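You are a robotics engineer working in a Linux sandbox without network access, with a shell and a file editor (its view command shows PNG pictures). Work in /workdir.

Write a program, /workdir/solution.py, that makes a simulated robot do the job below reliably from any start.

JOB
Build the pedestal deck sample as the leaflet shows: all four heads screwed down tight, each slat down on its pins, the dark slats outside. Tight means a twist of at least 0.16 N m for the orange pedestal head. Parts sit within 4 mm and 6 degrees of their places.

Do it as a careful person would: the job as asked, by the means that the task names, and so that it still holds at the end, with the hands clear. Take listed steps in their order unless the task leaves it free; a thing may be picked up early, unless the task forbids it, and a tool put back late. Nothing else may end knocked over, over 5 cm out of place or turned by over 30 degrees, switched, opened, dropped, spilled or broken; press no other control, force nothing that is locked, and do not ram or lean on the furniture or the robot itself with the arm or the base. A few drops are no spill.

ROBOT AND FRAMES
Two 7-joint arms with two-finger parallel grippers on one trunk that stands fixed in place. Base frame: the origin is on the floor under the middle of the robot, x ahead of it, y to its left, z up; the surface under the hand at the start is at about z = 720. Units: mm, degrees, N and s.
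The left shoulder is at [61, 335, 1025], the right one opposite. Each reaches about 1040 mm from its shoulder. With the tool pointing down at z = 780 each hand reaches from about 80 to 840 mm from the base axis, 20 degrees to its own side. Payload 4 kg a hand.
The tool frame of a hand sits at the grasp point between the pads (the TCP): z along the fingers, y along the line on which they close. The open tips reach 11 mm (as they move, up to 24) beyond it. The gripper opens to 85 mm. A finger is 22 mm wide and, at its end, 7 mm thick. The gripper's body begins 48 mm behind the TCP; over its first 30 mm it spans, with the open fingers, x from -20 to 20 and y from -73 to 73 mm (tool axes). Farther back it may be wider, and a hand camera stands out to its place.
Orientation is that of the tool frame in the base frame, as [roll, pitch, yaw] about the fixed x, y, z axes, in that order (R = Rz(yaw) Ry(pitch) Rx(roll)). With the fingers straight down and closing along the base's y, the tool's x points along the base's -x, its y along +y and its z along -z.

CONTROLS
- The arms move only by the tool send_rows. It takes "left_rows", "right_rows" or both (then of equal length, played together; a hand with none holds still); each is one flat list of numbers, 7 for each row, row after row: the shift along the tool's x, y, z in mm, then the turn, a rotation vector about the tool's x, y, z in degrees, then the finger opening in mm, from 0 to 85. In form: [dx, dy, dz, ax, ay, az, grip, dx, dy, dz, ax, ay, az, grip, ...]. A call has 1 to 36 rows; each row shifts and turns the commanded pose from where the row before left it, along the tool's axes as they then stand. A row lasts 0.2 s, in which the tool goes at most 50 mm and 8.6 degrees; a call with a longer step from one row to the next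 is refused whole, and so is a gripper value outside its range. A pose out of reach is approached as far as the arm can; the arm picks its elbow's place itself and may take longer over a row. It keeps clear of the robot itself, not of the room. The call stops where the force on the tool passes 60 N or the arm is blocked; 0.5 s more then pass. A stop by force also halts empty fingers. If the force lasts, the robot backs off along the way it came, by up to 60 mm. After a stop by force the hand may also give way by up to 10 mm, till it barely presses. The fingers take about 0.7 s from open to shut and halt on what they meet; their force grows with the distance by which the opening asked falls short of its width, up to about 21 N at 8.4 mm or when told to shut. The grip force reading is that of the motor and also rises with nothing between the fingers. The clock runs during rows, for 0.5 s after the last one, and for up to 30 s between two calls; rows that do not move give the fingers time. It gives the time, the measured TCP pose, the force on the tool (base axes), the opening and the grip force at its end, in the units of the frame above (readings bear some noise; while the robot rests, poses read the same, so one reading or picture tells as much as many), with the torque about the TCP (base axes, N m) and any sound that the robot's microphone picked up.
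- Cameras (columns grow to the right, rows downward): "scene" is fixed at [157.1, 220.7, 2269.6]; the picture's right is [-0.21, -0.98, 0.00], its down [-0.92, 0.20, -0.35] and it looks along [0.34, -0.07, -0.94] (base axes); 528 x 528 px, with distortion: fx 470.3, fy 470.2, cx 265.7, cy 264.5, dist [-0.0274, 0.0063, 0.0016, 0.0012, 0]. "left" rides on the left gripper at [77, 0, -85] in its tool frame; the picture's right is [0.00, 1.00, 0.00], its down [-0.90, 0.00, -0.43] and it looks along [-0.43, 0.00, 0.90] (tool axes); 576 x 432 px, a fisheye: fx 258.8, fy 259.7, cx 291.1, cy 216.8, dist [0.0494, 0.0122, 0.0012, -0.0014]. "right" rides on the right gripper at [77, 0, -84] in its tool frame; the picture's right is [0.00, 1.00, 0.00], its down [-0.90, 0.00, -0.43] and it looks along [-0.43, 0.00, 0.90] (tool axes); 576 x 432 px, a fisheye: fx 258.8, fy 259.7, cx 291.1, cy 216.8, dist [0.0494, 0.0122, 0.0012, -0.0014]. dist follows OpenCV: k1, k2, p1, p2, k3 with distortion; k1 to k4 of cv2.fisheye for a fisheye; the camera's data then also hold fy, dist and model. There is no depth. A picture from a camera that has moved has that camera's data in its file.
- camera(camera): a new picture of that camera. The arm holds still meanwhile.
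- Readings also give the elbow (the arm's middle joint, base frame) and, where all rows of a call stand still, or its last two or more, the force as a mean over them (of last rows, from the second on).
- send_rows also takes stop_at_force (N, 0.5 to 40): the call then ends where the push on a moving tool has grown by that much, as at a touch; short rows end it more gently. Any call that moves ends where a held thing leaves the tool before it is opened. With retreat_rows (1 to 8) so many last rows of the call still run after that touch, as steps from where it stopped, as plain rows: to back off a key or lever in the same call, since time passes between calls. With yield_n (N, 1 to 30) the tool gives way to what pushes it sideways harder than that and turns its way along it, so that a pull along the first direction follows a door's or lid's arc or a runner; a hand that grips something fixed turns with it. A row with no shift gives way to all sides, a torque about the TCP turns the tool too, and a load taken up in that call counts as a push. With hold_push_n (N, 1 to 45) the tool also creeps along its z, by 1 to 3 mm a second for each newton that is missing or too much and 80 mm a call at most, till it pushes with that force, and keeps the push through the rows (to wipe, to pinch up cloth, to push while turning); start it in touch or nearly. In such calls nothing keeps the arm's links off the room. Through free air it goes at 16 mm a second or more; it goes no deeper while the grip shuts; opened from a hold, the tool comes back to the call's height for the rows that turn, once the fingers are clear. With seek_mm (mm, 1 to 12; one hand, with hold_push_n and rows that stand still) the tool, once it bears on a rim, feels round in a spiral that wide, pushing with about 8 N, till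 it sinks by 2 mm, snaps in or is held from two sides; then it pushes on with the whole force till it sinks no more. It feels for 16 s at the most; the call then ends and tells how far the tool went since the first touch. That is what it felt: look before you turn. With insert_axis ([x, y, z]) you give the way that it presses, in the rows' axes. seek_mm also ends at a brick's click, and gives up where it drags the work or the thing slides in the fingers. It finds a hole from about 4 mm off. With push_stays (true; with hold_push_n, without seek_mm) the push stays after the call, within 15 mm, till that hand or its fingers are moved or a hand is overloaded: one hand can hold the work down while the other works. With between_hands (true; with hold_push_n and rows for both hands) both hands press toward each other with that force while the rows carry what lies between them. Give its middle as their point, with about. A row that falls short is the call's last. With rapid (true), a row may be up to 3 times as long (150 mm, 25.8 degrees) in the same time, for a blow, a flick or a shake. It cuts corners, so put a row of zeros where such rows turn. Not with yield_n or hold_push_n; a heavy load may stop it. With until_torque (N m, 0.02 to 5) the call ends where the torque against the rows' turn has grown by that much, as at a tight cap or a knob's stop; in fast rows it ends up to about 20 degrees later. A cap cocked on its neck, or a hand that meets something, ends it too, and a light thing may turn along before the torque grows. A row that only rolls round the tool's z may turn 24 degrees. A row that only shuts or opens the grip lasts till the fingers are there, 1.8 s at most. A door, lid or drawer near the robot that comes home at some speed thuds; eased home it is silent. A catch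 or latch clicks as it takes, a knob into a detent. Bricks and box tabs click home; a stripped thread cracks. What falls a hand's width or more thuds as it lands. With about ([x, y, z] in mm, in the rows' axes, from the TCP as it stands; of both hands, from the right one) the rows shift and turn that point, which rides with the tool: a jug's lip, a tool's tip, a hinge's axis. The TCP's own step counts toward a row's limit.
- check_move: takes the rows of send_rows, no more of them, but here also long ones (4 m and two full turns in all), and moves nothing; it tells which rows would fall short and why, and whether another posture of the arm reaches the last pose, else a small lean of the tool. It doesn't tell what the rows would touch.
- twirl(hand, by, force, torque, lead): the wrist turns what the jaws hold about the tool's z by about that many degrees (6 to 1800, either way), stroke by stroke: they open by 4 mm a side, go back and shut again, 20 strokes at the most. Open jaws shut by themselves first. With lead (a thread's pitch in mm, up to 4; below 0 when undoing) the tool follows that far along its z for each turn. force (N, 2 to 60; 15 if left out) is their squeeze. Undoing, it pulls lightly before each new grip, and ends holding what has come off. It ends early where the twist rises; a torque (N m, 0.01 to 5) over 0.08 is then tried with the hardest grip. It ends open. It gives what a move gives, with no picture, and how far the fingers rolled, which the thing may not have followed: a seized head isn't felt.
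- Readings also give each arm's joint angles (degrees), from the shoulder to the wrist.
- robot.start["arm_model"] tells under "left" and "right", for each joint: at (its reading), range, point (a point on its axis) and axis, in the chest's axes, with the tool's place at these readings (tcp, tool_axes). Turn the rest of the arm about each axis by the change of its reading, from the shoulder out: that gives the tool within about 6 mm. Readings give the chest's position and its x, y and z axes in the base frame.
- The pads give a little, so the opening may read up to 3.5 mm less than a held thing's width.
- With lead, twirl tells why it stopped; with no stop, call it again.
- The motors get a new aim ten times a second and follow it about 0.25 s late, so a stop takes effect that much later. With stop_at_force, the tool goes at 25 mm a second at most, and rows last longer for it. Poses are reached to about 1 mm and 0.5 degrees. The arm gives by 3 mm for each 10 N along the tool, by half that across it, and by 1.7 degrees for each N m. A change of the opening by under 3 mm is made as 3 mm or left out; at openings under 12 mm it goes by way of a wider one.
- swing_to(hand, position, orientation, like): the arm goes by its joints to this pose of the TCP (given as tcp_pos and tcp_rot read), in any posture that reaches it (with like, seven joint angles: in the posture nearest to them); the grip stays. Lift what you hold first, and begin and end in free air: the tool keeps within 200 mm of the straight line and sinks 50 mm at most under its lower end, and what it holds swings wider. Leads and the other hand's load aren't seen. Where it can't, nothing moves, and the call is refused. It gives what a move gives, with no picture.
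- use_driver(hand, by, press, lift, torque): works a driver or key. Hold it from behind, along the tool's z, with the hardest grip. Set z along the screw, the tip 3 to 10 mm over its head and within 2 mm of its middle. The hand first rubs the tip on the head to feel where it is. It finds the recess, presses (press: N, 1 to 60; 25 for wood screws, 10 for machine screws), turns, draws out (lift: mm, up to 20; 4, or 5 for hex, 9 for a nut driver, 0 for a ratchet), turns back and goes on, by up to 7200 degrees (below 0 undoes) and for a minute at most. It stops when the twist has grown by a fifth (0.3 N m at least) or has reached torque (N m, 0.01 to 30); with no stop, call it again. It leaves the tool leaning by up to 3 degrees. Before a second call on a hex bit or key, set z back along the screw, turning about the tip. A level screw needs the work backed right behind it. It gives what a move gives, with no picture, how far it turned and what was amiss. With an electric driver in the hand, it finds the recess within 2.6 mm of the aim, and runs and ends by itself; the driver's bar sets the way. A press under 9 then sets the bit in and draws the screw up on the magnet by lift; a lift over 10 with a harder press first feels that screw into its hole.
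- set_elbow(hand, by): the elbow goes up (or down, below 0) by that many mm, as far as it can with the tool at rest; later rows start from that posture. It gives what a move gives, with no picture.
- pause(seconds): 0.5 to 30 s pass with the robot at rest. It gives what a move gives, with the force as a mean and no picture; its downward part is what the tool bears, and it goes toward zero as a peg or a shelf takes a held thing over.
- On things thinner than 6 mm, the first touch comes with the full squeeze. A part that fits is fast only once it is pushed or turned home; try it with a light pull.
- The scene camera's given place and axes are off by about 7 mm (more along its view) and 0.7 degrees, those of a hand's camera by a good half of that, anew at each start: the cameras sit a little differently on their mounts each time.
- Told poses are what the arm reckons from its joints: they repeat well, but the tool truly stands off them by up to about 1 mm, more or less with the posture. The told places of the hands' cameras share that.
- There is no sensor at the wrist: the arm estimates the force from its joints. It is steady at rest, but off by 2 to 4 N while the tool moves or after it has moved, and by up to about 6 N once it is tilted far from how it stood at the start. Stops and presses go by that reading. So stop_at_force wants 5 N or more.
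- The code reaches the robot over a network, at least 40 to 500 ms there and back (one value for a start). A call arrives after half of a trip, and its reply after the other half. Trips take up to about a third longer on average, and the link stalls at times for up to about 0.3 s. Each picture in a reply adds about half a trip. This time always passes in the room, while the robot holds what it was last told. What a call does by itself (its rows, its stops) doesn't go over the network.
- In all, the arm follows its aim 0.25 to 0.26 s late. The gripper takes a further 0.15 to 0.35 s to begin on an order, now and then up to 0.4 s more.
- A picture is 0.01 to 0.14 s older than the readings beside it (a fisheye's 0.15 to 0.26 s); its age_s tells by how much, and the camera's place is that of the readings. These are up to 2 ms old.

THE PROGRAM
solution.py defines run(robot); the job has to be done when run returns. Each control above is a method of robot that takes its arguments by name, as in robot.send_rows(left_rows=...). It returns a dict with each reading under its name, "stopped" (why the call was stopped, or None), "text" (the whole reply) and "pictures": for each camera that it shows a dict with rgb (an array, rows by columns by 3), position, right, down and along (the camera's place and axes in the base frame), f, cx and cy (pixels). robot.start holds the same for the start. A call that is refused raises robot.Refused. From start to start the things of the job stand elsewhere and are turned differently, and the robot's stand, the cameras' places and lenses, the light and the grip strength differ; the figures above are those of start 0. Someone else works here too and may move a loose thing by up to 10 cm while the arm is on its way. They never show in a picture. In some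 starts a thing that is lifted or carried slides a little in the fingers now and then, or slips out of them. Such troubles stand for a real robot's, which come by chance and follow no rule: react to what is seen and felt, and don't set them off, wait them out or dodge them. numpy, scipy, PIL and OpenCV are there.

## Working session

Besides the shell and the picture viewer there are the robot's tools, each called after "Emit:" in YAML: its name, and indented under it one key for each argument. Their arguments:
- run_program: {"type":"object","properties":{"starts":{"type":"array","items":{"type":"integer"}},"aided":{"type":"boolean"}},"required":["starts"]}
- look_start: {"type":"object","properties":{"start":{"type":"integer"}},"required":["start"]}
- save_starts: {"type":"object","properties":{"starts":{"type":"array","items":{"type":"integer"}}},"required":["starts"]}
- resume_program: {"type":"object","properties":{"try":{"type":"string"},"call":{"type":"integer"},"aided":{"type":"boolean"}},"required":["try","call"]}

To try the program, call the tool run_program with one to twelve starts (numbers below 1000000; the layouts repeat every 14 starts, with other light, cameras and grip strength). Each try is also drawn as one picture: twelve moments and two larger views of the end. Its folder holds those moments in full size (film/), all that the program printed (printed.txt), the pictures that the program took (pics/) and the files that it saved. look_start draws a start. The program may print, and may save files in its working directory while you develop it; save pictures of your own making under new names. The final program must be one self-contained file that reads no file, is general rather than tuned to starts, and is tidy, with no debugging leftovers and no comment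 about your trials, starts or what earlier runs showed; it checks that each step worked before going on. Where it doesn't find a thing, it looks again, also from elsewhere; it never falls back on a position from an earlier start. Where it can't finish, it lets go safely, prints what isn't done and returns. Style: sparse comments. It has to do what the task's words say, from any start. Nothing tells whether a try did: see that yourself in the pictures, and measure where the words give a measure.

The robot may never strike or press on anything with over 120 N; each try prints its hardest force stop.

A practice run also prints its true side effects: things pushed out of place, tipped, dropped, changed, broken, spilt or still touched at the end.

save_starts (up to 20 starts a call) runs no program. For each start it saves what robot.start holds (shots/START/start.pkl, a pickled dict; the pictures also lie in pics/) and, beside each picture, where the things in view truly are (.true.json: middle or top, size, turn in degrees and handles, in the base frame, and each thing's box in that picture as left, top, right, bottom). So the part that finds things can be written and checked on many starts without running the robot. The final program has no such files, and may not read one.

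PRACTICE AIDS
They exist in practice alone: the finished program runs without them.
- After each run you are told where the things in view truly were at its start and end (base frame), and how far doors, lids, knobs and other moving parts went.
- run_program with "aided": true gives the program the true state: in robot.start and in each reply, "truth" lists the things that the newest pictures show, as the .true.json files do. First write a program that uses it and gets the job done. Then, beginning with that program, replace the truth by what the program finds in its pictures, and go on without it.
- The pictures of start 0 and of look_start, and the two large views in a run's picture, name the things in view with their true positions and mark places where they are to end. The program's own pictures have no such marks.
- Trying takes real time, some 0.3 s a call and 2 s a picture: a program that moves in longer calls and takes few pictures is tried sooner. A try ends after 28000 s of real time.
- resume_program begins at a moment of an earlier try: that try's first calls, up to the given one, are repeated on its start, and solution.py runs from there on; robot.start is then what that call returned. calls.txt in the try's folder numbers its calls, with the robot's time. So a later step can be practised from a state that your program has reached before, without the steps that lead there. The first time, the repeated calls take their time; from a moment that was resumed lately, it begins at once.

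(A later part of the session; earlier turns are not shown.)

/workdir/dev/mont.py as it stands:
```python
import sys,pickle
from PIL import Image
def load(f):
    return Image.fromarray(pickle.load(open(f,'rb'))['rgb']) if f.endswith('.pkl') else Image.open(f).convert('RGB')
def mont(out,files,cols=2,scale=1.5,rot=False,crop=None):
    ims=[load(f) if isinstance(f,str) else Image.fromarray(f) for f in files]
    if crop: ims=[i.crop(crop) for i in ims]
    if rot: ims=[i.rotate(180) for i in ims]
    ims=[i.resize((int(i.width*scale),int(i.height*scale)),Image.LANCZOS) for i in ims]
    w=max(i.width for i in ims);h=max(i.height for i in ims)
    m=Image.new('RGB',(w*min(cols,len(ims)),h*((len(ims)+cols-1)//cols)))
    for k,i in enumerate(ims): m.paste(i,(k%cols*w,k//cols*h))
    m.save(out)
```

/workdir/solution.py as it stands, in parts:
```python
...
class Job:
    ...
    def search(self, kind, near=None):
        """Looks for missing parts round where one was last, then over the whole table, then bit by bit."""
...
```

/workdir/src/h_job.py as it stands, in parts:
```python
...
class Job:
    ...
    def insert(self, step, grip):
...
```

Emit:
run_program:
  starts: [98,99,100,101,102,103,104,107,108,109,110,111]

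```text
start 98: the program ran to its end; ended at 1229 s after 505 calls; force stops 0; side effects: none; picture: runs/022_start98/film.png
truly, at the start (base frame, mm): black joist pad middle [590.0, -146.0, 735.0], turned -101.0 degrees; black joist pad middle [684.0, -367.0, 735.0], turned 20.0 degrees; black joist pad middle [684.0, -242.0, 735.0], turned 112.0 degrees; black joist pad middle [546.0, -389.0, 735.0], turned 103.0 degrees; aluminum joist middle [673.0, -2.0, 750.0], turned -90.0 degrees; ivory rim board middle [668.0, 688.0, 754.0], turned 0.0 degrees; aluminum joist middle [673.0, -70.0, 750.0], turned -90.0 degrees; ivory rim board middle [668.0, 733.0, 754.0], turned 0.0 degrees; walnut deck slat middle [673.0, 378.0, 741.0], turned 0.0 degrees; sand deck slat middle [673.0, 458.0, 741.0], turned 0.0 degrees; sand deck slat middle [673.0, 618.0, 741.0], turned 0.0 degrees; walnut deck slat middle [673.0, 538.0, 741.0], turned 0.0 degrees; orange pedestal head middle [840.0, -226.0, 753.0], turned -180.0 degrees; orange pedestal head middle [591.0, -238.0, 757.0], turned -159.0 degrees; orange pedestal head middle [793.0, -148.0, 757.0], turned 145.0 degrees; orange pedestal head middle [770.0, -363.0, 757.0], turned -47.0 degrees
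truly, at the end (base frame, mm): black joist pad middle [636.0, 97.0, 790.0], turned 105.0 degrees; aluminum joist middle [688.0, 267.0, 813.0], turned -90.0 degrees; ivory rim board middle [803.0, 183.0, 818.0], turned -90.0 degrees; aluminum joist middle [689.0, 98.0, 813.0], turned -90.0 degrees; ivory rim board middle [575.0, 183.0, 818.0], turned -90.0 degrees; walnut deck slat middle [609.0, 182.0, 832.0], turned -90.0 degrees; sand deck slat middle [715.0, 183.0, 832.0], turned -90.0 degrees; sand deck slat middle [663.0, 183.0, 832.0], turned -90.0 degrees; walnut deck slat middle [768.0, 183.0, 832.0], turned 90.0 degrees; orange pedestal head middle [636.0, 268.0, 782.0], turned 147.0 degrees; vice screw bar middle [358.0, -580.0, 926.0], turned to -0.0 degrees (shut 0.0, open 200.0); vice jaw middle [432.0, -580.0, 950.0], slid to -0.0 (shut 0.0, open 80.0)
truly, parts that move: vice screw bar turns from 0 (shut) to 200 (open) degrees: -0 at the start, -0 to -0 on the way, -0 at the end; vice jaw slides from 0 (shut) to 80 (open) mm: -0 at the start, -0 to -0 on the way, -0 at the end
Trouble: the fingers did not get round a pad.
The deck sample is built.

start 99: the program ran to its end; ended at 1336 s after 526 calls; force stops 0; side effects: none; picture: runs/022_start99/film.png
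truly, at the start (base frame, mm): black joist pad middle [728.0, -315.0, 735.0], turned 145.0 degrees; black joist pad middle [770.0, -396.0, 732.0], turned 159.0 degrees; black joist pad middle [831.0, -278.0, 735.0], turned -157.0 degrees; black joist pad middle [590.0, -384.0, 735.0], turned 66.0 degrees; aluminum joist middle [739.0, -18.0, 750.0], turned -91.0 degrees; ivory rim board middle [718.0, 688.0, 754.0], turned 0.0 degrees; aluminum joist middle [723.0, -70.0, 750.0], turned -90.0 degrees; ivory rim board middle [718.0, 733.0, 754.0], turned 0.0 degrees; walnut deck slat middle [676.0, 386.0, 741.0], turned 1.0 degrees; sand deck slat middle [723.0, 458.0, 741.0], turned 0.0 degrees; sand deck slat middle [723.0, 618.0, 741.0], turned 0.0 degrees; walnut deck slat middle [723.0, 538.0, 741.0], turned 0.0 degrees; orange pedestal head middle [549.0, 9.0, 754.0], turned -51.0 degrees; orange pedestal head middle [583.0, -177.0, 757.0], turned 158.0 degrees; orange pedestal head middle [552.0, 101.0, 755.0], turned 175.0 degrees; orange pedestal head middle [678.0, -208.0, 757.0], turned 6.0 degrees
truly, at the end (base frame, mm): black joist pad middle [684.0, 99.0, 790.0], turned 174.0 degrees; aluminum joist middle [737.0, 99.0, 813.0], turned -90.0 degrees; ivory rim board middle [851.0, 184.0, 818.0], turned -90.0 degrees; aluminum joist middle [737.0, 270.0, 813.0], turned -90.0 degrees; ivory rim board middle [623.0, 184.0, 818.0], turned -90.0 degrees; walnut deck slat middle [658.0, 185.0, 832.0], turned -90.0 degrees; sand deck slat middle [711.0, 185.0, 832.0], turned -90.0 degrees; sand deck slat middle [764.0, 184.0, 832.0], turned -90.0 degrees; walnut deck slat middle [816.0, 184.0, 832.0], turned 90.0 degrees; vice screw bar middle [408.0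, -580.0, 926.0], turned to -0.0 degrees (shut 0.0, open 200.0); vice jaw middle [483.0, -580.0, 950.0], slid to -0.0 (shut 0.0, open 80.0)
truly, parts that move: vice screw bar turns from 0 (shut) to 200 (open) degrees: -0 at the start, -0 to -0 on the way, -0 at the end; vice jaw slides from 0 (shut) to 80 (open) mm: -0 at the start, -0 to -0 on the way, -0 at the end
Trouble: the fingers did not get round a joist.
The deck sample is built.

start 100: the program ran to its end; ended at 1169 s after 485 calls; force stops 0; side effects: none; picture: runs/022_start100/film.png
truly, at the start (base frame, mm): black joist pad middle [667.0, -177.0, 735.0], turned -139.0 degrees; black joist pad middle [576.0, -379.0, 735.0], turned -5.0 degrees; black joist pad middle [795.0, -166.0, 735.0], turned 42.0 degrees; black joist pad middle [807.0, -260.0, 735.0], turned -48.0 degrees; aluminum joist middle [673.0, -2.0, 750.0], turned -90.0 degrees; ivory rim board middle [668.0, 688.0, 754.0], turned 0.0 degrees; aluminum joist middle [673.0, -70.0, 750.0], turned -90.0 degrees; ivory rim board middle [668.0, 733.0, 754.0], turned 0.0 degrees; walnut deck slat middle [673.0, 378.0, 741.0], turned 0.0 degrees; sand deck slat middle [673.0, 458.0, 741.0], turned 0.0 degrees; sand deck slat middle [673.0, 618.0, 741.0], turned 0.0 degrees; walnut deck slat middle [673.0, 538.0, 741.0], turned 0.0 degrees; orange pedestal head middle [518.0, -162.0, 757.0], turned -8.0 degrees; orange pedestal head middle [526.0, -266.0, 757.0], turned -174.0 degrees; orange pedestal head middle [654.0, -260.0, 757.0], turned 78.0 degrees; orange pedestal head middle [745.0, -381.0, 757.0], turned 22.0 degrees
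truly, at the end (base frame, mm): black joist pad middle [635.0, 98.0, 790.0], turned 44.0 degrees; black joist pad middle [634.0, 267.0, 790.0], turned -46.0 degrees; aluminum joist middle [686.0, 268.0, 813.0], turned -89.0 degrees; ivory rim board middle [800.0, 183.0, 818.0], turned -90.0 degrees; aluminum joist middle [687.0, 98.0, 813.0], turned -89.0 degrees; ivory rim board middle [572.0, 183.0, 818.0], turned -90.0 degrees; walnut deck slat middle [606.0, 182.0, 832.0], turned -90.0 degrees; sand deck slat middle [712.0, 184.0, 832.0], turned -90.0 degrees; sand deck slat middle [660.0, 183.0, 832.0], turned -89.0 degrees; walnut deck slat middle [766.0, 184.0, 832.0], turned 90.0 degrees; orange pedestal head middle [634.0, 267.0, 782.0], turned 83.0 degrees; orange pedestal head middle [635.0, 97.0, 782.0], turned 23.0 degrees; vice screw bar middle [358.0, -580.0, 926.0], turned to -0.0 degrees (shut 0.0, open 200.0); vice jaw middle [432.0, -580.0, 950.0], slid to -0.0 (shut 0.0, open 80.0)
truly, parts that move: vice screw bar turns from 0 (shut) to 200 (open) degrees: -0 at the start, -0 to -0 on the way, -0 at the end; vice jaw slides from 0 (shut) to 80 (open) mm: -0 at the start, -0 to -0 on the way, -0 at the end
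Trouble: the fingers did not get round a pad.
The deck sample is built.

start 101: the program ran to its end; ended at 1387 s after 501 calls; force stops 0; side effects: none; picture: runs/022_start101/film.png
truly, at the start (base frame, mm): black joist pad middle [738.0, -323.0, 735.0], turned -162.0 degrees; black joist pad middle [641.0, -379.0, 735.0], turned 25.0 degrees; black joist pad middle [805.0, -160.0, 735.0], turned 149.0 degrees; black joist pad middle [816.0, -274.0, 735.0], turned -9.0 degrees; aluminum joist middle [637.0, -6.0, 750.0], turned 98.0 degrees; ivory rim board middle [668.0, 688.0, 754.0], turned 0.0 degrees; aluminum joist middle [673.0, -70.0, 750.0], turned -90.0 degrees; ivory rim board middle [668.0, 733.0, 754.0], turned 0.0 degrees; walnut deck slat middle [673.0, 378.0, 741.0], turned 0.0 degrees; sand deck slat middle [673.0, 458.0, 741.0], turned 0.0 degrees; sand deck slat middle [673.0, 618.0, 741.0], turned 0.0 degrees; walnut deck slat middle [673.0, 538.0, 741.0], turned 0.0 degrees; orange pedestal head middle [575.0, -133.0, 757.0], turned -113.0 degrees; orange pedestal head middle [589.0, -235.0, 757.0], turned -127.0 degrees; orange pedestal head middle [550.0, -355.0, 757.0], turned -60.0 degrees; orange pedestal head middle [685.0, -239.0, 757.0], turned 129.0 degrees
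truly, at the end (base frame, mm): black joist pad middle [637.0, 98.0, 790.0], turned 149.0 degrees; black joist pad middle [637.0, 268.0, 790.0], turned -10.0 degrees; aluminum joist middle [689.0, 268.0, 813.0], turned 90.0 degrees; ivory rim board middle [802.0, 183.0, 818.0], turned -90.0 degrees; aluminum joist middle [688.0, 98.0, 813.0], turned -90.0 degrees; ivory rim board middle [574.0, 185.0, 818.0], turned -90.0 degrees; walnut deck slat middle [608.0, 183.0, 832.0], turned -90.0 degrees; sand deck slat middle [715.0, 184.0, 832.0], turned -91.0 degrees; sand deck slat middle [662.0, 184.0, 832.0], turned -90.0 degrees; walnut deck slat middle [768.0, 183.0, 832.0], turned 90.0 degrees; orange pedestal head middle [636.0, 268.0, 782.0], turned -60.0 degrees; orange pedestal head middle [636.0, 98.0, 782.0], turned 130.0 degrees; vice screw bar middle [358.0, -580.0, 926.0], turned to -0.0 degrees (shut 0.0, open 200.0); vice jaw middle [433.0, -580.0, 950.0], slid to -0.0 (shut 0.0, open 80.0)
truly, parts that move: vice screw bar turns from 0 (shut) to 200 (open) degrees: -0 at the start, -0 to -0 on the way, -0 at the end; vice jaw slides from 0 (shut) to 80 (open) mm: -0 at the start, -0 to -0 on the way, -0 at the end
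Trouble: a head is not where it was.
Trouble: the fingers did not get round a rim.
Trouble: a rim is not where it was.
Trouble: a rim is not where it was.
The deck sample is built.

start 102: the program ran to its end; ended at 1550 s after 635 calls; force stops 0; side effects: none; picture: runs/022_start102/film.png
truly, at the start (base frame, mm): black joist pad middle [561.0, -364.0, 735.0], turned -180.0 degrees; black joist pad middle [546.0, -142.0, 735.0], turned -51.0 degrees; black joist pad middle [689.0, -234.0, 735.0], turned 126.0 degrees; black joist pad middle [827.0, -232.0, 733.0], turned -24.0 degrees; aluminum joist middle [542.0, 144.0, 750.0], turned -178.0 degrees; ivory rim board middle [668.0, 688.0, 754.0], turned 0.0 degrees; aluminum joist middle [703.0, -5.0, 750.0], turned -100.0 degrees; ivory rim board middle [668.0, 733.0, 754.0], turned 0.0 degrees; walnut deck slat middle [673.0, 378.0, 741.0], turned 0.0 degrees; sand deck slat middle [673.0, 458.0, 741.0], turned 0.0 degrees; sand deck slat middle [673.0, 618.0, 741.0], turned 0.0 degrees; walnut deck slat middle [673.0, 538.0, 741.0], turned 0.0 degrees; orange pedestal head middle [669.0, -133.0, 757.0], turned -163.0 degrees; orange pedestal head middle [691.0, -367.0, 757.0], turned 3.0 degrees; orange pedestal head middle [842.0, -153.0, 752.0], turned -80.0 degrees; orange pedestal head middle [768.0, -373.0, 757.0], turned -2.0 degrees
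truly, at the end (base frame, mm): black joist pad middle [739.0, 98.0, 790.0], turned 127.0 degrees; black joist pad middle [635.0, 97.0, 790.0], turned -19.0 degrees; aluminum joist middle [687.0, 98.0, 813.0], turned -89.0 degrees; ivory rim board middle [801.0, 183.0, 818.0], turned -90.0 degrees; aluminum joist middle [688.0, 267.0, 813.0], turned -90.0 degrees; ivory rim board middle [573.0, 181.0, 818.0], turned -90.0 degrees; walnut deck slat middle [609.0, 181.0, 832.0], turned -90.0 degrees; sand deck slat middle [713.0, 183.0, 832.0], turned -90.0 degrees; sand deck slat middle [661.0, 182.0, 832.0], turned -90.0 degrees; walnut deck slat middle [766.0, 182.0, 832.0], turned 90.0 degrees; orange pedestal head middle [739.0, 98.0, 782.0], turned 7.0 degrees; orange pedestal head middle [635.0, 98.0, 782.0], turned -79.0 degrees; orange pedestal head middle [635.0, 268.0, 782.0], turned -1.0 degrees; vice screw bar middle [358.0, -580.0, 926.0], turned to -0.0 degrees (shut 0.0, open 200.0); vice jaw middle [432.0, -580.0, 950.0], slid to -0.0 (shut 0.0, open 80.0)
truly, parts that move: vice screw bar turns from 0 (shut) to 200 (open) degrees: -0 at the start, -0 to -0 on the way, -0 at the end; vice jaw slides from 0 (shut) to 80 (open) mm: -0 at the start, -0 to -0 on the way, -0 at the end
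Trouble: a head is not where it was.
Trouble: a pad left the fingers.
Trouble: a sand left the fingers.
Trouble: a sand left the fingers.
Trouble: a sand left the fingers.
Trouble: a sand cannot be seated as it is held.
The deck sample is built.

start 103: the program ran to its end; ended at 1176 s after 522 calls; force stops 0; side effects: none; picture: runs/022_start103/film.png
truly, at the start (base frame, mm): black joist pad middle [529.0, -293.0, 735.0], turned 171.0 degrees; black joist pad middle [646.0, -370.0, 735.0], turned -177.0 degrees; black joist pad middle [551.0, -185.0, 735.0], turned -158.0 degrees; black joist pad middle [736.0, -247.0, 735.0], turned -91.0 degrees; aluminum joist middle [724.0, -2.0, 750.0], turned 89.0 degrees; ivory rim board middle [668.0, 688.0, 754.0], turned 0.0 degrees; aluminum joist middle [673.0, -70.0, 750.0], turned -90.0 degrees; ivory rim board middle [668.0, 733.0, 754.0], turned 0.0 degrees; walnut deck slat middle [622.0, 373.0, 741.0], turned -172.0 degrees; sand deck slat middle [673.0, 458.0, 741.0], turned 0.0 degrees; sand deck slat middle [673.0, 618.0, 741.0], turned 0.0 degrees; walnut deck slat middle [673.0, 538.0, 741.0], turned 0.0 degrees; orange pedestal head middle [841.0, -250.0, 753.0], turned 13.0 degrees; orange pedestal head middle [692.0, -151.0, 757.0], turned -162.0 degrees; orange pedestal head middle [747.0, -366.0, 757.0], turned 109.0 degrees; orange pedestal head middle [668.0, -242.0, 757.0], turned 180.0 degrees
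truly, at the end (base frame, mm): black joist pad middle [740.0, 98.0, 790.0], turned 173.0 degrees; black joist pad middle [637.0, 97.0, 790.0], turned -176.0 degrees; aluminum joist middle [690.0, 98.0, 813.0], turned 90.0 degrees; ivory rim board middle [803.0, 184.0, 818.0], turned -90.0 degrees; aluminum joist middle [689.0, 269.0, 813.0], turned -90.0 degrees; ivory rim board middle [575.0, 184.0, 818.0], turned -90.0 degrees; walnut deck slat middle [610.0, 183.0, 832.0], turned 90.0 degrees; sand deck slat middle [663.0, 183.0, 832.0], turned -89.0 degrees; sand deck slat middle [715.0, 184.0, 832.0], turned -90.0 degrees; walnut deck slat middle [769.0, 183.0, 832.0], turned 90.0 degrees; orange pedestal head middle [637.0, 98.0, 782.0], turned 31.0 degrees; orange pedestal head middle [637.0, 268.0, 782.0], turned 110.0 degrees; orange pedestal head middle [741.0, 98.0, 782.0], turned -180.0 degrees; vice screw bar middle [358.0, -580.0, 926.0], turned to -0.0 degrees (shut 0.0, open 200.0); vice jaw middle [432.0, -580.0, 950.0], slid to -0.0 (shut 0.0, open 80.0)
truly, parts that move: vice screw bar turns from 0 (shut) to 200 (open) degrees: -0 at the start, -0 to -0 on the way, -0 at the end; vice jaw slides from 0 (shut) to 80 (open) mm: -0 at the start, -0 to -0 on the way, -0 at the end
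Trouble: a pad left the fingers.
Trouble: a walnut left the fingers.
The deck sample is built.

start 104: the program ran to its end; ended at 1188 s after 497 calls; force stops 0; side effects: none; picture: runs/022_start104/film.png
truly, at the start (base frame, mm): black joist pad middle [577.0, -365.0, 735.0], turned -99.0 degrees; black joist pad middle [686.0, -396.0, 732.0], turned 16.0 degrees; black joist pad middle [826.0, -153.0, 734.0], turned 117.0 degrees; black joist pad middle [675.0, -226.0, 735.0], turned 180.0 degrees; aluminum joist middle [673.0, -2.0, 750.0], turned -90.0 degrees; ivory rim board middle [668.0, 688.0, 754.0], turned 0.0 degrees; aluminum joist middle [673.0, -70.0, 750.0], turned -90.0 degrees; ivory rim board middle [668.0, 733.0, 754.0], turned 0.0 degrees; walnut deck slat middle [673.0, 378.0, 741.0], turned 0.0 degrees; sand deck slat middle [673.0, 458.0, 741.0], turned 0.0 degrees; sand deck slat middle [673.0, 618.0, 741.0], turned 0.0 degrees; walnut deck slat middle [673.0, 538.0, 741.0], turned 0.0 degrees; orange pedestal head middle [516.0, -142.0, 757.0], turned -50.0 degrees; orange pedestal head middle [771.0, -350.0, 757.0], turned -48.0 degrees; orange pedestal head middle [559.0, -233.0, 757.0], turned 142.0 degrees; orange pedestal head middle [679.0, -152.0, 757.0], turned -106.0 degrees
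truly, at the end (base frame, mm): black joist pad middle [741.0, 98.0, 790.0], turned -101.0 degrees; black joist pad middle [637.0, 98.0, 790.0], turned 120.0 degrees; aluminum joist middle [689.0, 268.0, 813.0], turned -90.0 degrees; ivory rim board middle [803.0, 183.0, 818.0], turned -90.0 degrees; aluminum joist middle [689.0, 98.0, 813.0], turned -90.0 degrees; ivory rim board middle [576.0, 184.0, 818.0], turned -90.0 degrees; walnut deck slat middle [768.0, 183.0, 832.0], turned 90.0 degrees; sand deck slat middle [716.0, 184.0, 832.0], turned -90.0 degrees; sand deck slat middle [663.0, 184.0, 832.0], turned -90.0 degrees; walnut deck slat middle [610.0, 183.0, 832.0], turned -90.0 degrees; orange pedestal head middle [637.0, 98.0, 782.0], turned -45.0 degrees; orange pedestal head middle [741.0, 98.0, 782.0], turned 120.0 degrees; orange pedestal head middle [636.0, 268.0, 782.0], turned -109.0 degrees; vice screw bar middle [358.0, -580.0, 926.0], turned to -0.0 degrees (shut 0.0, open 200.0); vice jaw middle [433.0, -580.0, 950.0], slid to -0.0 (shut 0.0, open 80.0)
truly, parts that move: vice screw bar turns from 0 (shut) to 200 (open) degrees: -0 at the start, -0 to -0 on the way, -0 at the end; vice jaw slides from 0 (shut) to 80 (open) mm: -0 at the start, -0 to -0 on the way, -0 at the end
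Trouble: a head left the fingers.
The deck sample is built.

start 107: the program ran to its end; ended at 1144 s after 467 calls; force stops 0; side effects: none; picture: runs/022_start107/film.png
truly, at the start (base frame, mm): black joist pad middle [520.0, -321.0, 735.0], turned 143.0 degrees; black joist pad middle [645.0, -391.0, 734.0], turned -168.0 degrees; black joist pad middle [804.0, -159.0, 735.0], turned 82.0 degrees; black joist pad middle [652.0, -321.0, 735.0], turned -175.0 degrees; aluminum joist middle [817.0, 9.0, 750.0], turned -91.0 degrees; ivory rim board middle [668.0, 688.0, 754.0], turned 0.0 degrees; aluminum joist middle [673.0, -70.0, 750.0], turned -90.0 degrees; ivory rim board middle [668.0, 733.0, 754.0], turned 0.0 degrees; walnut deck slat middle [673.0, 378.0, 741.0], turned 0.0 degrees; sand deck slat middle [673.0, 458.0, 741.0], turned 0.0 degrees; sand deck slat middle [673.0, 618.0, 741.0], turned 0.0 degrees; walnut deck slat middle [673.0, 538.0, 741.0], turned 0.0 degrees; orange pedestal head middle [583.0, -142.0, 757.0], turned 41.0 degrees; orange pedestal head middle [573.0, -242.0, 757.0], turned 180.0 degrees; orange pedestal head middle [767.0, -329.0, 757.0], turned 10.0 degrees; orange pedestal head middle [713.0, -186.0, 757.0], turned -115.0 degrees
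truly, at the end (base frame, mm): black joist pad middle [635.0, 97.0, 790.0], turned -180.0 degrees; black joist pad middle [739.0, 97.0, 790.0], turned -175.0 degrees; aluminum joist middle [688.0, 97.0, 813.0], turned -90.0 degrees; ivory rim board middle [802.0, 181.0, 818.0], turned -90.0 degrees; aluminum joist middle [688.0, 267.0, 813.0], turned -90.0 degrees; ivory rim board middle [574.0, 183.0, 818.0], turned -90.0 degrees; walnut deck slat middle [609.0, 182.0, 832.0], turned -90.0 degrees; sand deck slat middle [715.0, 182.0, 832.0], turned -90.0 degrees; sand deck slat middle [662.0, 182.0, 832.0], turned -90.0 degrees; walnut deck slat middle [767.0, 182.0, 832.0], turned 90.0 degrees; orange pedestal head middle [740.0, 97.0, 782.0], turned -178.0 degrees; orange pedestal head middle [636.0, 97.0, 782.0], turned 13.0 degrees; vice screw bar middle [358.0, -580.0, 926.0], turned to -0.0 degrees (shut 0.0, open 200.0); vice jaw middle [432.0, -580.0, 950.0], slid to -0.0 (shut 0.0, open 80.0)
truly, parts that move: vice screw bar turns from 0 (shut) to 200 (open) degrees: -0 at the start, -0 to -0 on the way, -0 at the end; vice jaw slides from 0 (shut) to 80 (open) mm: -0 at the start, -0 to -0 on the way, -0 at the end
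The deck sample is built.

start 108: the program ran to its end; ended at 1169 s after 474 calls; force stops 0; side effects: none; picture: runs/022_start108/film.png
truly, at the start (base frame, mm): black joist pad middle [539.0, -266.0, 735.0], turned 177.0 degrees; black joist pad middle [690.0, -366.0, 735.0], turned -61.0 degrees; black joist pad middle [780.0, -332.0, 735.0], turned 111.0 degrees; black joist pad middle [825.0, -227.0, 735.0], turned -112.0 degrees; aluminum joist middle [673.0, -2.0, 750.0], turned -90.0 degrees; ivory rim board middle [668.0, 688.0, 754.0], turned 0.0 degrees; aluminum joist middle [673.0, -70.0, 750.0], turned -90.0 degrees; ivory rim board middle [668.0, 733.0, 754.0], turned 0.0 degrees; walnut deck slat middle [673.0, 378.0, 741.0], turned 0.0 degrees; sand deck slat middle [624.0, 471.0, 741.0], turned -2.0 degrees; sand deck slat middle [673.0, 618.0, 741.0], turned 0.0 degrees; walnut deck slat middle [673.0, 538.0, 741.0], turned 0.0 degrees; orange pedestal head middle [517.0, -182.0, 757.0], turned 69.0 degrees; orange pedestal head middle [694.0, -144.0, 757.0], turned 15.0 degrees; orange pedestal head middle [785.0, -127.0, 757.0], turned -93.0 degrees; orange pedestal head middle [579.0, -363.0, 757.0], turned 155.0 degrees
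truly, at the end (base frame, mm): black joist pad middle [740.0, 98.0, 790.0], turned -69.0 degrees; black joist pad middle [636.0, 98.0, 790.0], turned -98.0 degrees; aluminum joist middle [688.0, 267.0, 813.0], turned -90.0 degrees; ivory rim board middle [802.0, 183.0, 818.0], turned -90.0 degrees; aluminum joist middle [689.0, 98.0, 813.0], turned -90.0 degrees; ivory rim board middle [574.0, 182.0, 818.0], turned -90.0 degrees; walnut deck slat middle [609.0, 181.0, 832.0], turned -89.0 degrees; sand deck slat middle [662.0, 183.0, 832.0], turned -89.0 degrees; sand deck slat middle [716.0, 183.0, 832.0], turned -90.0 degrees; walnut deck slat middle [768.0, 183.0, 832.0], turned 90.0 degrees; orange pedestal head middle [740.0, 98.0, 782.0], turned 16.0 degrees; orange pedestal head middle [636.0, 98.0, 782.0], turned -92.0 degrees; vice screw bar middle [358.0, -580.0, 926.0], turned to -0.0 degrees (shut 0.0, open 200.0); vice jaw middle [433.0, -580.0, 950.0], slid to -0.0 (shut 0.0, open 80.0)
truly, parts that move: vice screw bar turns from 0 (shut) to 200 (open) degrees: -0 at the start, -0 to -0 on the way, -0 at the end; vice jaw slides from 0 (shut) to 80 (open) mm: -0 at the start, -0 to -0 on the way, -0 at the end
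Trouble: a head is not where it was.
The deck sample is built.

start 109: the program ran to its end; ended at 1223 s after 496 calls; force stops 0; side effects: none; picture: runs/022_start109/film.png
truly, at the start (base frame, mm): black joist pad middle [526.0, -381.0, 735.0], turned 179.0 degrees; black joist pad middle [681.0, -395.0, 732.0], turned -119.0 degrees; black joist pad middle [763.0, -152.0, 735.0], turned -90.0 degrees; black joist pad middle [809.0, -223.0, 735.0], turned 65.0 degrees; aluminum joist middle [673.0, -2.0, 750.0], turned -90.0 degrees; ivory rim board middle [668.0, 688.0, 754.0], turned 0.0 degrees; aluminum joist middle [673.0, -70.0, 750.0], turned -90.0 degrees; ivory rim board middle [668.0, 733.0, 754.0], turned 0.0 degrees; walnut deck slat middle [673.0, 378.0, 741.0], turned 0.0 degrees; sand deck slat middle [673.0, 458.0, 741.0], turned 0.0 degrees; sand deck slat middle [673.0, 618.0, 741.0], turned 0.0 degrees; walnut deck slat middle [639.0, 539.0, 741.0], turned -178.0 degrees; orange pedestal head middle [532.0, -137.0, 757.0], turned -47.0 degrees; orange pedestal head middle [786.0, -349.0, 757.0], turned 149.0 degrees; orange pedestal head middle [657.0, -169.0, 757.0], turned -90.0 degrees; orange pedestal head middle [647.0, -278.0, 757.0], turned 11.0 degrees
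truly, at the end (base frame, mm): black joist pad middle [635.0, 97.0, 790.0], turned -131.0 degrees; aluminum joist middle [687.0, 268.0, 813.0], turned -90.0 degrees; ivory rim board middle [801.0, 182.0, 818.0], turned -90.0 degrees; aluminum joist middle [687.0, 98.0, 813.0], turned -90.0 degrees; ivory rim board middle [574.0, 182.0, 818.0], turned -90.0 degrees; walnut deck slat middle [608.0, 182.0, 832.0], turned -90.0 degrees; sand deck slat middle [714.0, 182.0, 832.0], turned -90.0 degrees; sand deck slat middle [660.0, 183.0, 832.0], turned -90.0 degrees; walnut deck slat middle [767.0, 182.0, 832.0], turned -90.0 degrees; vice screw bar middle [358.0, -580.0, 926.0], turned to -0.0 degrees (shut 0.0, open 200.0); vice jaw middle [432.0, -580.0, 950.0], slid to -0.0 (shut 0.0, open 80.0)
truly, parts that move: vice screw bar turns from 0 (shut) to 200 (open) degrees: -0 at the start, -0 to -0 on the way, -0 at the end; vice jaw slides from 0 (shut) to 80 (open) mm: -0 at the start, -0 to -0 on the way, -0 at the end
Trouble: a sand left the fingers.
The deck sample is built.

start 110: the program ran to its end; ended at 1155 s after 510 calls; force stops 0; side effects: none; picture: runs/022_start110/film.png
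truly, at the start (base frame, mm): black joist pad middle [554.0, -331.0, 735.0], turned -19.0 degrees; black joist pad middle [699.0, -373.0, 735.0], turned -75.0 degrees; black joist pad middle [789.0, -336.0, 735.0], turned 128.0 degrees; black joist pad middle [830.0, -187.0, 732.0], turned -165.0 degrees; aluminum joist middle [833.0, -12.0, 749.0], turned -92.0 degrees; ivory rim board middle [668.0, 688.0, 754.0], turned 0.0 degrees; aluminum joist middle [673.0, -70.0, 750.0], turned -90.0 degrees; ivory rim board middle [668.0, 733.0, 754.0], turned 0.0 degrees; walnut deck slat middle [673.0, 378.0, 741.0], turned 0.0 degrees; sand deck slat middle [673.0, 458.0, 741.0], turned 0.0 degrees; sand deck slat middle [673.0, 618.0, 741.0], turned 0.0 degrees; walnut deck slat middle [673.0, 538.0, 741.0], turned 0.0 degrees; orange pedestal head middle [573.0, -152.0, 757.0], turned 180.0 degrees; orange pedestal head middle [556.0, -242.0, 757.0], turned 24.0 degrees; orange pedestal head middle [716.0, -140.0, 757.0], turned -179.0 degrees; orange pedestal head middle [668.0, -242.0, 757.0], turned 180.0 degrees
truly, at the end (base frame, mm): black joist pad middle [740.0, 98.0, 790.0], turned -75.0 degrees; black joist pad middle [636.0, 97.0, 790.0], turned -165.0 degrees; aluminum joist middle [687.0, 97.0, 813.0], turned -90.0 degrees; ivory rim board middle [801.0, 182.0, 818.0], turned -90.0 degrees; aluminum joist middle [687.0, 267.0, 813.0], turned -90.0 degrees; ivory rim board middle [573.0, 182.0, 818.0], turned -90.0 degrees; walnut deck slat middle [607.0, 181.0, 832.0], turned -90.0 degrees; sand deck slat middle [714.0, 182.0, 832.0], turned -90.0 degrees; sand deck slat middle [660.0, 181.0, 832.0], turned -90.0 degrees; walnut deck slat middle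 [766.0, 182.0, 832.0], turned 90.0 degrees; orange pedestal head middle [740.0, 97.0, 782.0], turned 26.0 degrees; orange pedestal head middle [636.0, 267.0, 782.0], turned -177.0 degrees; orange pedestal head middle [636.0, 97.0, 782.0], turned -177.0 degrees; vice screw bar middle [358.0, -580.0, 926.0], turned to -0.0 degrees (shut 0.0, open 200.0); vice jaw middle [432.0, -580.0, 950.0], slid to -0.0 (shut 0.0, open 80.0)
truly, parts that move: vice screw bar turns from 0 (shut) to 200 (open) degrees: -0 at the start, -0 to -0 on the way, -0 at the end; vice jaw slides from 0 (shut) to 80 (open) mm: -0 at the start, -0 to -0 on the way, -0 at the end
Trouble: a head is not where it was.
The deck sample is built.

start 111: the program ran to its end; ended at 1204 s after 473 calls; force stops 0; side effects: none; picture: runs/022_start111/film.png
truly, at the start (base frame, mm): black joist pad middle [548.0, -318.0, 735.0], turned 41.0 degrees; black joist pad middle [756.0, -391.0, 734.0], turned -111.0 degrees; black joist pad middle [829.0, -270.0, 733.0], turned 16.0 degrees; black joist pad middle [518.0, -155.0, 735.0], turned -89.0 degrees; aluminum joist middle [720.0, 2.0, 750.0], turned 92.0 degrees; ivory rim board middle [668.0, 688.0, 754.0], turned 0.0 degrees; aluminum joist middle [683.0, -66.0, 750.0], turned 89.0 degrees; ivory rim board middle [668.0, 733.0, 754.0], turned 0.0 degrees; walnut deck slat middle [526.0, 262.0, 741.0], turned 86.0 degrees; sand deck slat middle [673.0, 458.0, 741.0], turned 0.0 degrees; sand deck slat middle [673.0, 618.0, 741.0], turned 0.0 degrees; walnut deck slat middle [673.0, 538.0, 741.0], turned 0.0 degrees; orange pedestal head middle [525.0, 61.0, 757.0], turned -67.0 degrees; orange pedestal head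 middle [527.0, -227.0, 757.0], turned 108.0 degrees; orange pedestal head middle [700.0, -229.0, 757.0], turned -34.0 degrees; orange pedestal head middle [553.0, -407.0, 752.0], turned -66.0 degrees
truly, at the end (base frame, mm): black joist pad middle [740.0, 97.0, 790.0], turned 41.0 degrees; black joist pad middle [636.0, 98.0, 790.0], turned -124.0 degrees; aluminum joist middle [689.0, 268.0, 813.0], turned 90.0 degrees; ivory rim board middle [803.0, 183.0, 818.0], turned -90.0 degrees; aluminum joist middle [689.0, 98.0, 813.0], turned 90.0 degrees; ivory rim board middle [576.0, 183.0, 818.0], turned -90.0 degrees; walnut deck slat middle [610.0, 183.0, 832.0], turned 90.0 degrees; sand deck slat middle [716.0, 184.0, 832.0], turned -90.0 degrees; sand deck slat middle [662.0, 183.0, 832.0], turned -90.0 degrees; walnut deck slat middle [769.0, 183.0, 832.0], turned 90.0 degrees; orange pedestal head middle [740.0, 98.0, 782.0], turned 109.0 degrees; orange pedestal head middle [636.0, 268.0, 782.0], turned -34.0 degrees; orange pedestal head middle [636.0, 98.0, 782.0], turned -68.0 degrees; vice screw bar middle [358.0, -580.0, 926.0], turned to -0.0 degrees (shut 0.0, open 200.0); vice jaw middle [432.0, -580.0, 950.0], slid to -0.0 (shut 0.0, open 80.0)
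truly, parts that move: vice screw bar turns from 0 (shut) to 200 (open) degrees: -0 at the start, -0 to -0 on the way, -0 at the end; vice jaw slides from 0 (shut) to 80 (open) mm: -0 at the start, -0 to -0 on the way, -0 at the end
Trouble: a pad lies otherwise than it seemed.
The deck sample is built.
```

```bash
cd /workdir; cp solution.py /tmp/solution_022.py; rm -rf /tmp/src_022; cp -r src /tmp/src_022; ls runs/022_start102 runs/022_start102/film; python3 - <<'EOF'
from PIL import Image
import glob
for f in sorted(glob.glob('runs/022_start102/film/*'))[-3:]: print(f,Image.open(f).size)
EOF
sed -n 60,75p runs/022_start102/calls.txt
```

```text
runs/022_start102:
calls.txt
film
film.png
pics
printed.txt
solution.py

runs/022_start102/film:
00_0s.png
01_38s.png
02_100s.png
03_153s.png
04_248s.png
05_347s.png
06_544s.png
07_750s.png
08_931s.png
09_1091s.png
10_1347s.png
11_1550s.png
runs/022_start102/film/09_1091s.png (640, 400)
runs/022_start102/film/10_1347s.png (640, 400)
runs/022_start102/film/11_1550s.png (640, 400)
60 170.3 s send_rows
61 176.2 s send_rows
62 178.2 s send_rows
63 184.4 s send_rows
64 185.9 s send_rows
65 188.1 s send_rows
66 189.4 s send_rows
67 190.9 s send_rows
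68 193.1 s send_rows
69 194.3 s send_rows
70 195.8 s send_rows
71 197.3 s send_rows
72 197.5 s camera
73 202.6 s send_rows
74 205.7 s send_rows
75 205.9 s camera
```

View /workdir/runs/022_start102/film.png

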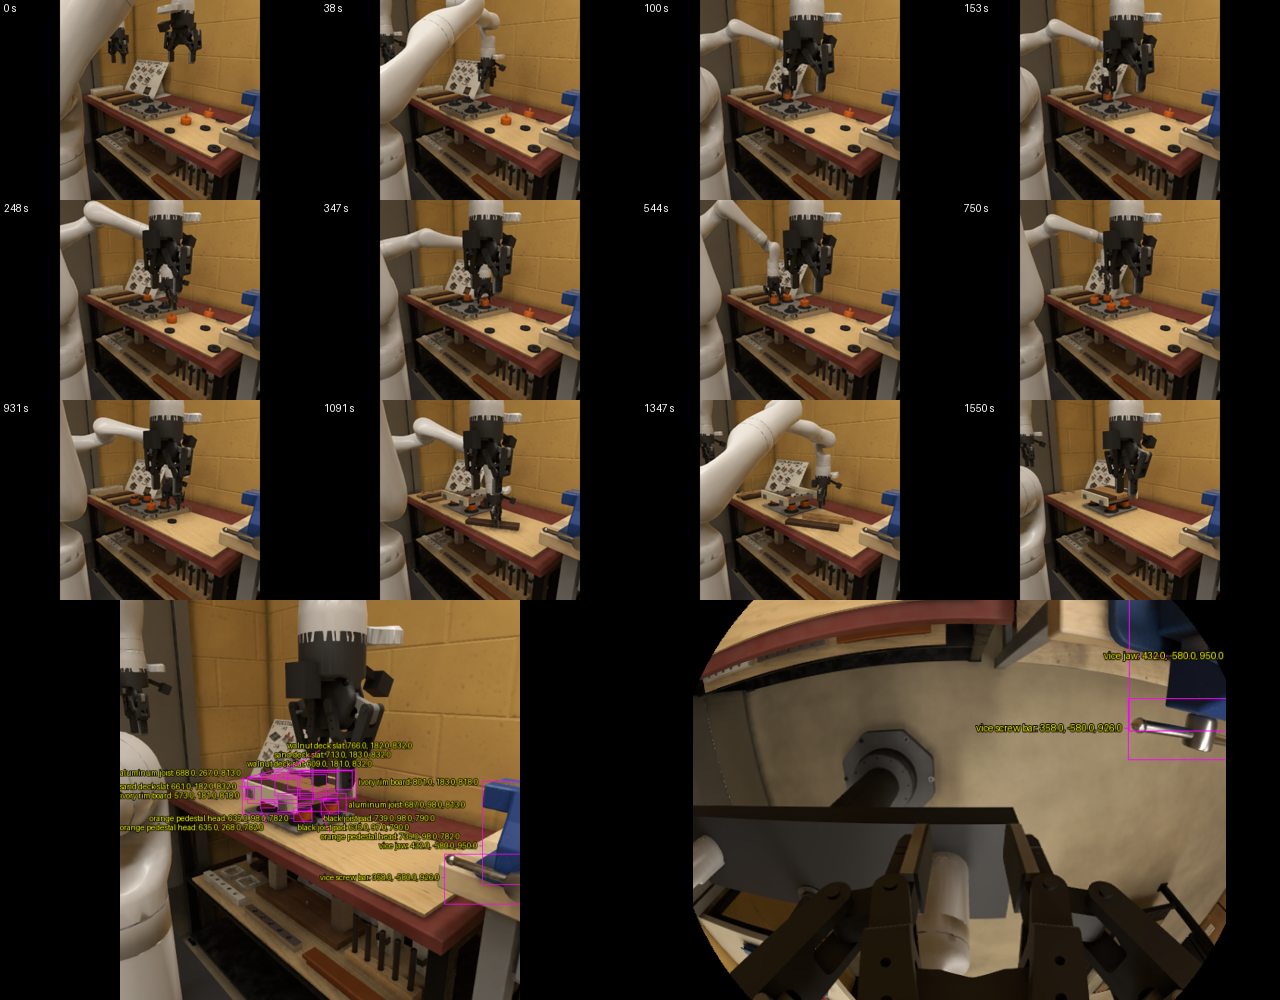

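```bash
cd /workdir; ls runs/022_start102/pics | tail -4; python3 - <<'EOF'
import sys,glob; sys.path.insert(0,'dev')
from mont import mont
from PIL import Image
import numpy as np
ims=[]
for r in sorted(glob.glob('runs/022_*'),key=lambda r:int(r.split('start')[1])):
    fs=sorted(glob.glob(r+'/pics/*left.png')); ims.append(np.array(Image.open(fs[-1]).convert('RGB'))); print(r,len(fs),fs[-1].split('/')[-1])
mont('/tmp/m.png',ims,4,.65)
EOF
```

```text
685_left.json
685_left.png
694_left.json
694_left.png
runs/022_start98 83 560_left.png
runs/022_start99 85 582_left.png
runs/022_start100 83 539_left.png
runs/022_start101 92 556_left.png
runs/022_start102 109 694_left.png
runs/022_start103 95 577_left.png
runs/022_start104 84 552_left.png
runs/022_start107 79 520_left.png
runs/022_start108 79 527_left.png
runs/022_start109 86 550_left.png
runs/022_start110 81 565_left.png
runs/022_start111 81 526_left.png
```

View /tmp/m.png

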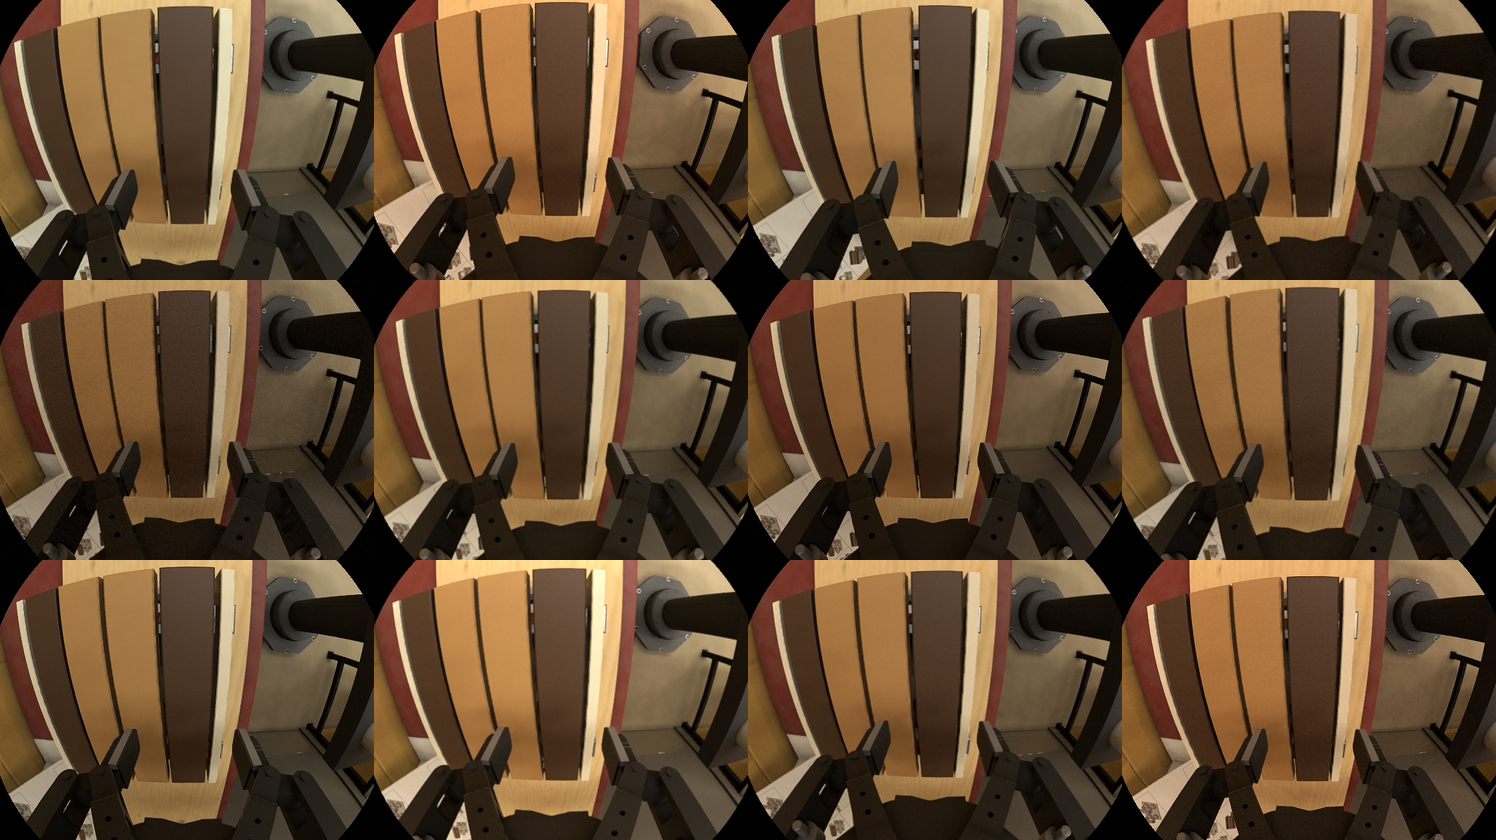

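```bash
cd /workdir; diff <(sed -n '/def screw/,/the whole/p' runs/021_start70/solution.py) <(sed -n '/def screw/,/the whole/p' solution.py) && echo "screw code same as in 021"; grep -c "did not get round" runs/017*/printed.txt runs/021*/printed.txt | grep -v ':0'; python3 - <<'EOF'
import re,glob,json,sys,numpy as np
sys.path.insert(0,'dev')
best=[]
for p in glob.glob('runs/021*/dbg.txt')+glob.glob('runs/017*/dbg.txt'):
    cur=[]
    for l in open(p):
        m=re.search(r' T (-?[\d.]+) STOP',l)
        if m: cur.append(abs(float(m[1])))
        if 'screw done' in l: best.append(max(cur)); cur=[]
print('heads',len(best),'stall twist min/5%/median',np.percentile(best,[0,5,50]))
from mont import mont
from PIL import Image
ims=[]
for s in (98,100,99,101):
    fs=sorted(glob.glob(f'runs/022_start{s}/pics/*t.png'))[14:]
    J=[json.load(open(f[:-3]+'json')) for f in fs]; n=[int(f.split('/')[-1][:3]) for f in fs]; z=[j['position'][2] for j in J]
    tr=[i for i in range(2,len(fs)-2) if min(z[i:i+3])>965 and n[i+2]-n[i]<=6 and z[i-1]<965]
    print(s,[(n[i],np.round(J[i-1]['position']).tolist()) for i in tr])
    i=tr[1] if s==101 else tr[0]
    ims+=[np.array(Image.open(f).convert('RGB')) for f in (fs[i-2],fs[i-1],fs[i+1])]
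mont('/tmp/m.png',ims,3,.7)
EOF
```

```text
screw code same as in 021
runs/017_start12/printed.txt:1
runs/017_start45/printed.txt:1
runs/021_start71/printed.txt:1
runs/021_start72/printed.txt:1
runs/021_start73/printed.txt:1
runs/021_start75/printed.txt:2
runs/021_start80/printed.txt:1
heads 96 stall twist min/5%/median [0.03  0.12  0.265]
98 [(372, [661.0, -183.0, 837.0])]
100 [(287, [704.0, -213.0, 856.0])]
99 [(438, [790.0, -19.0, 925.0])]
101 [(106, [624.0, -271.0, 923.0]), (437, [757.0, 731.0, 942.0]), (446, [705.0, 745.0, 950.0]), (454, [688.0, 743.0, 930.0])]
```

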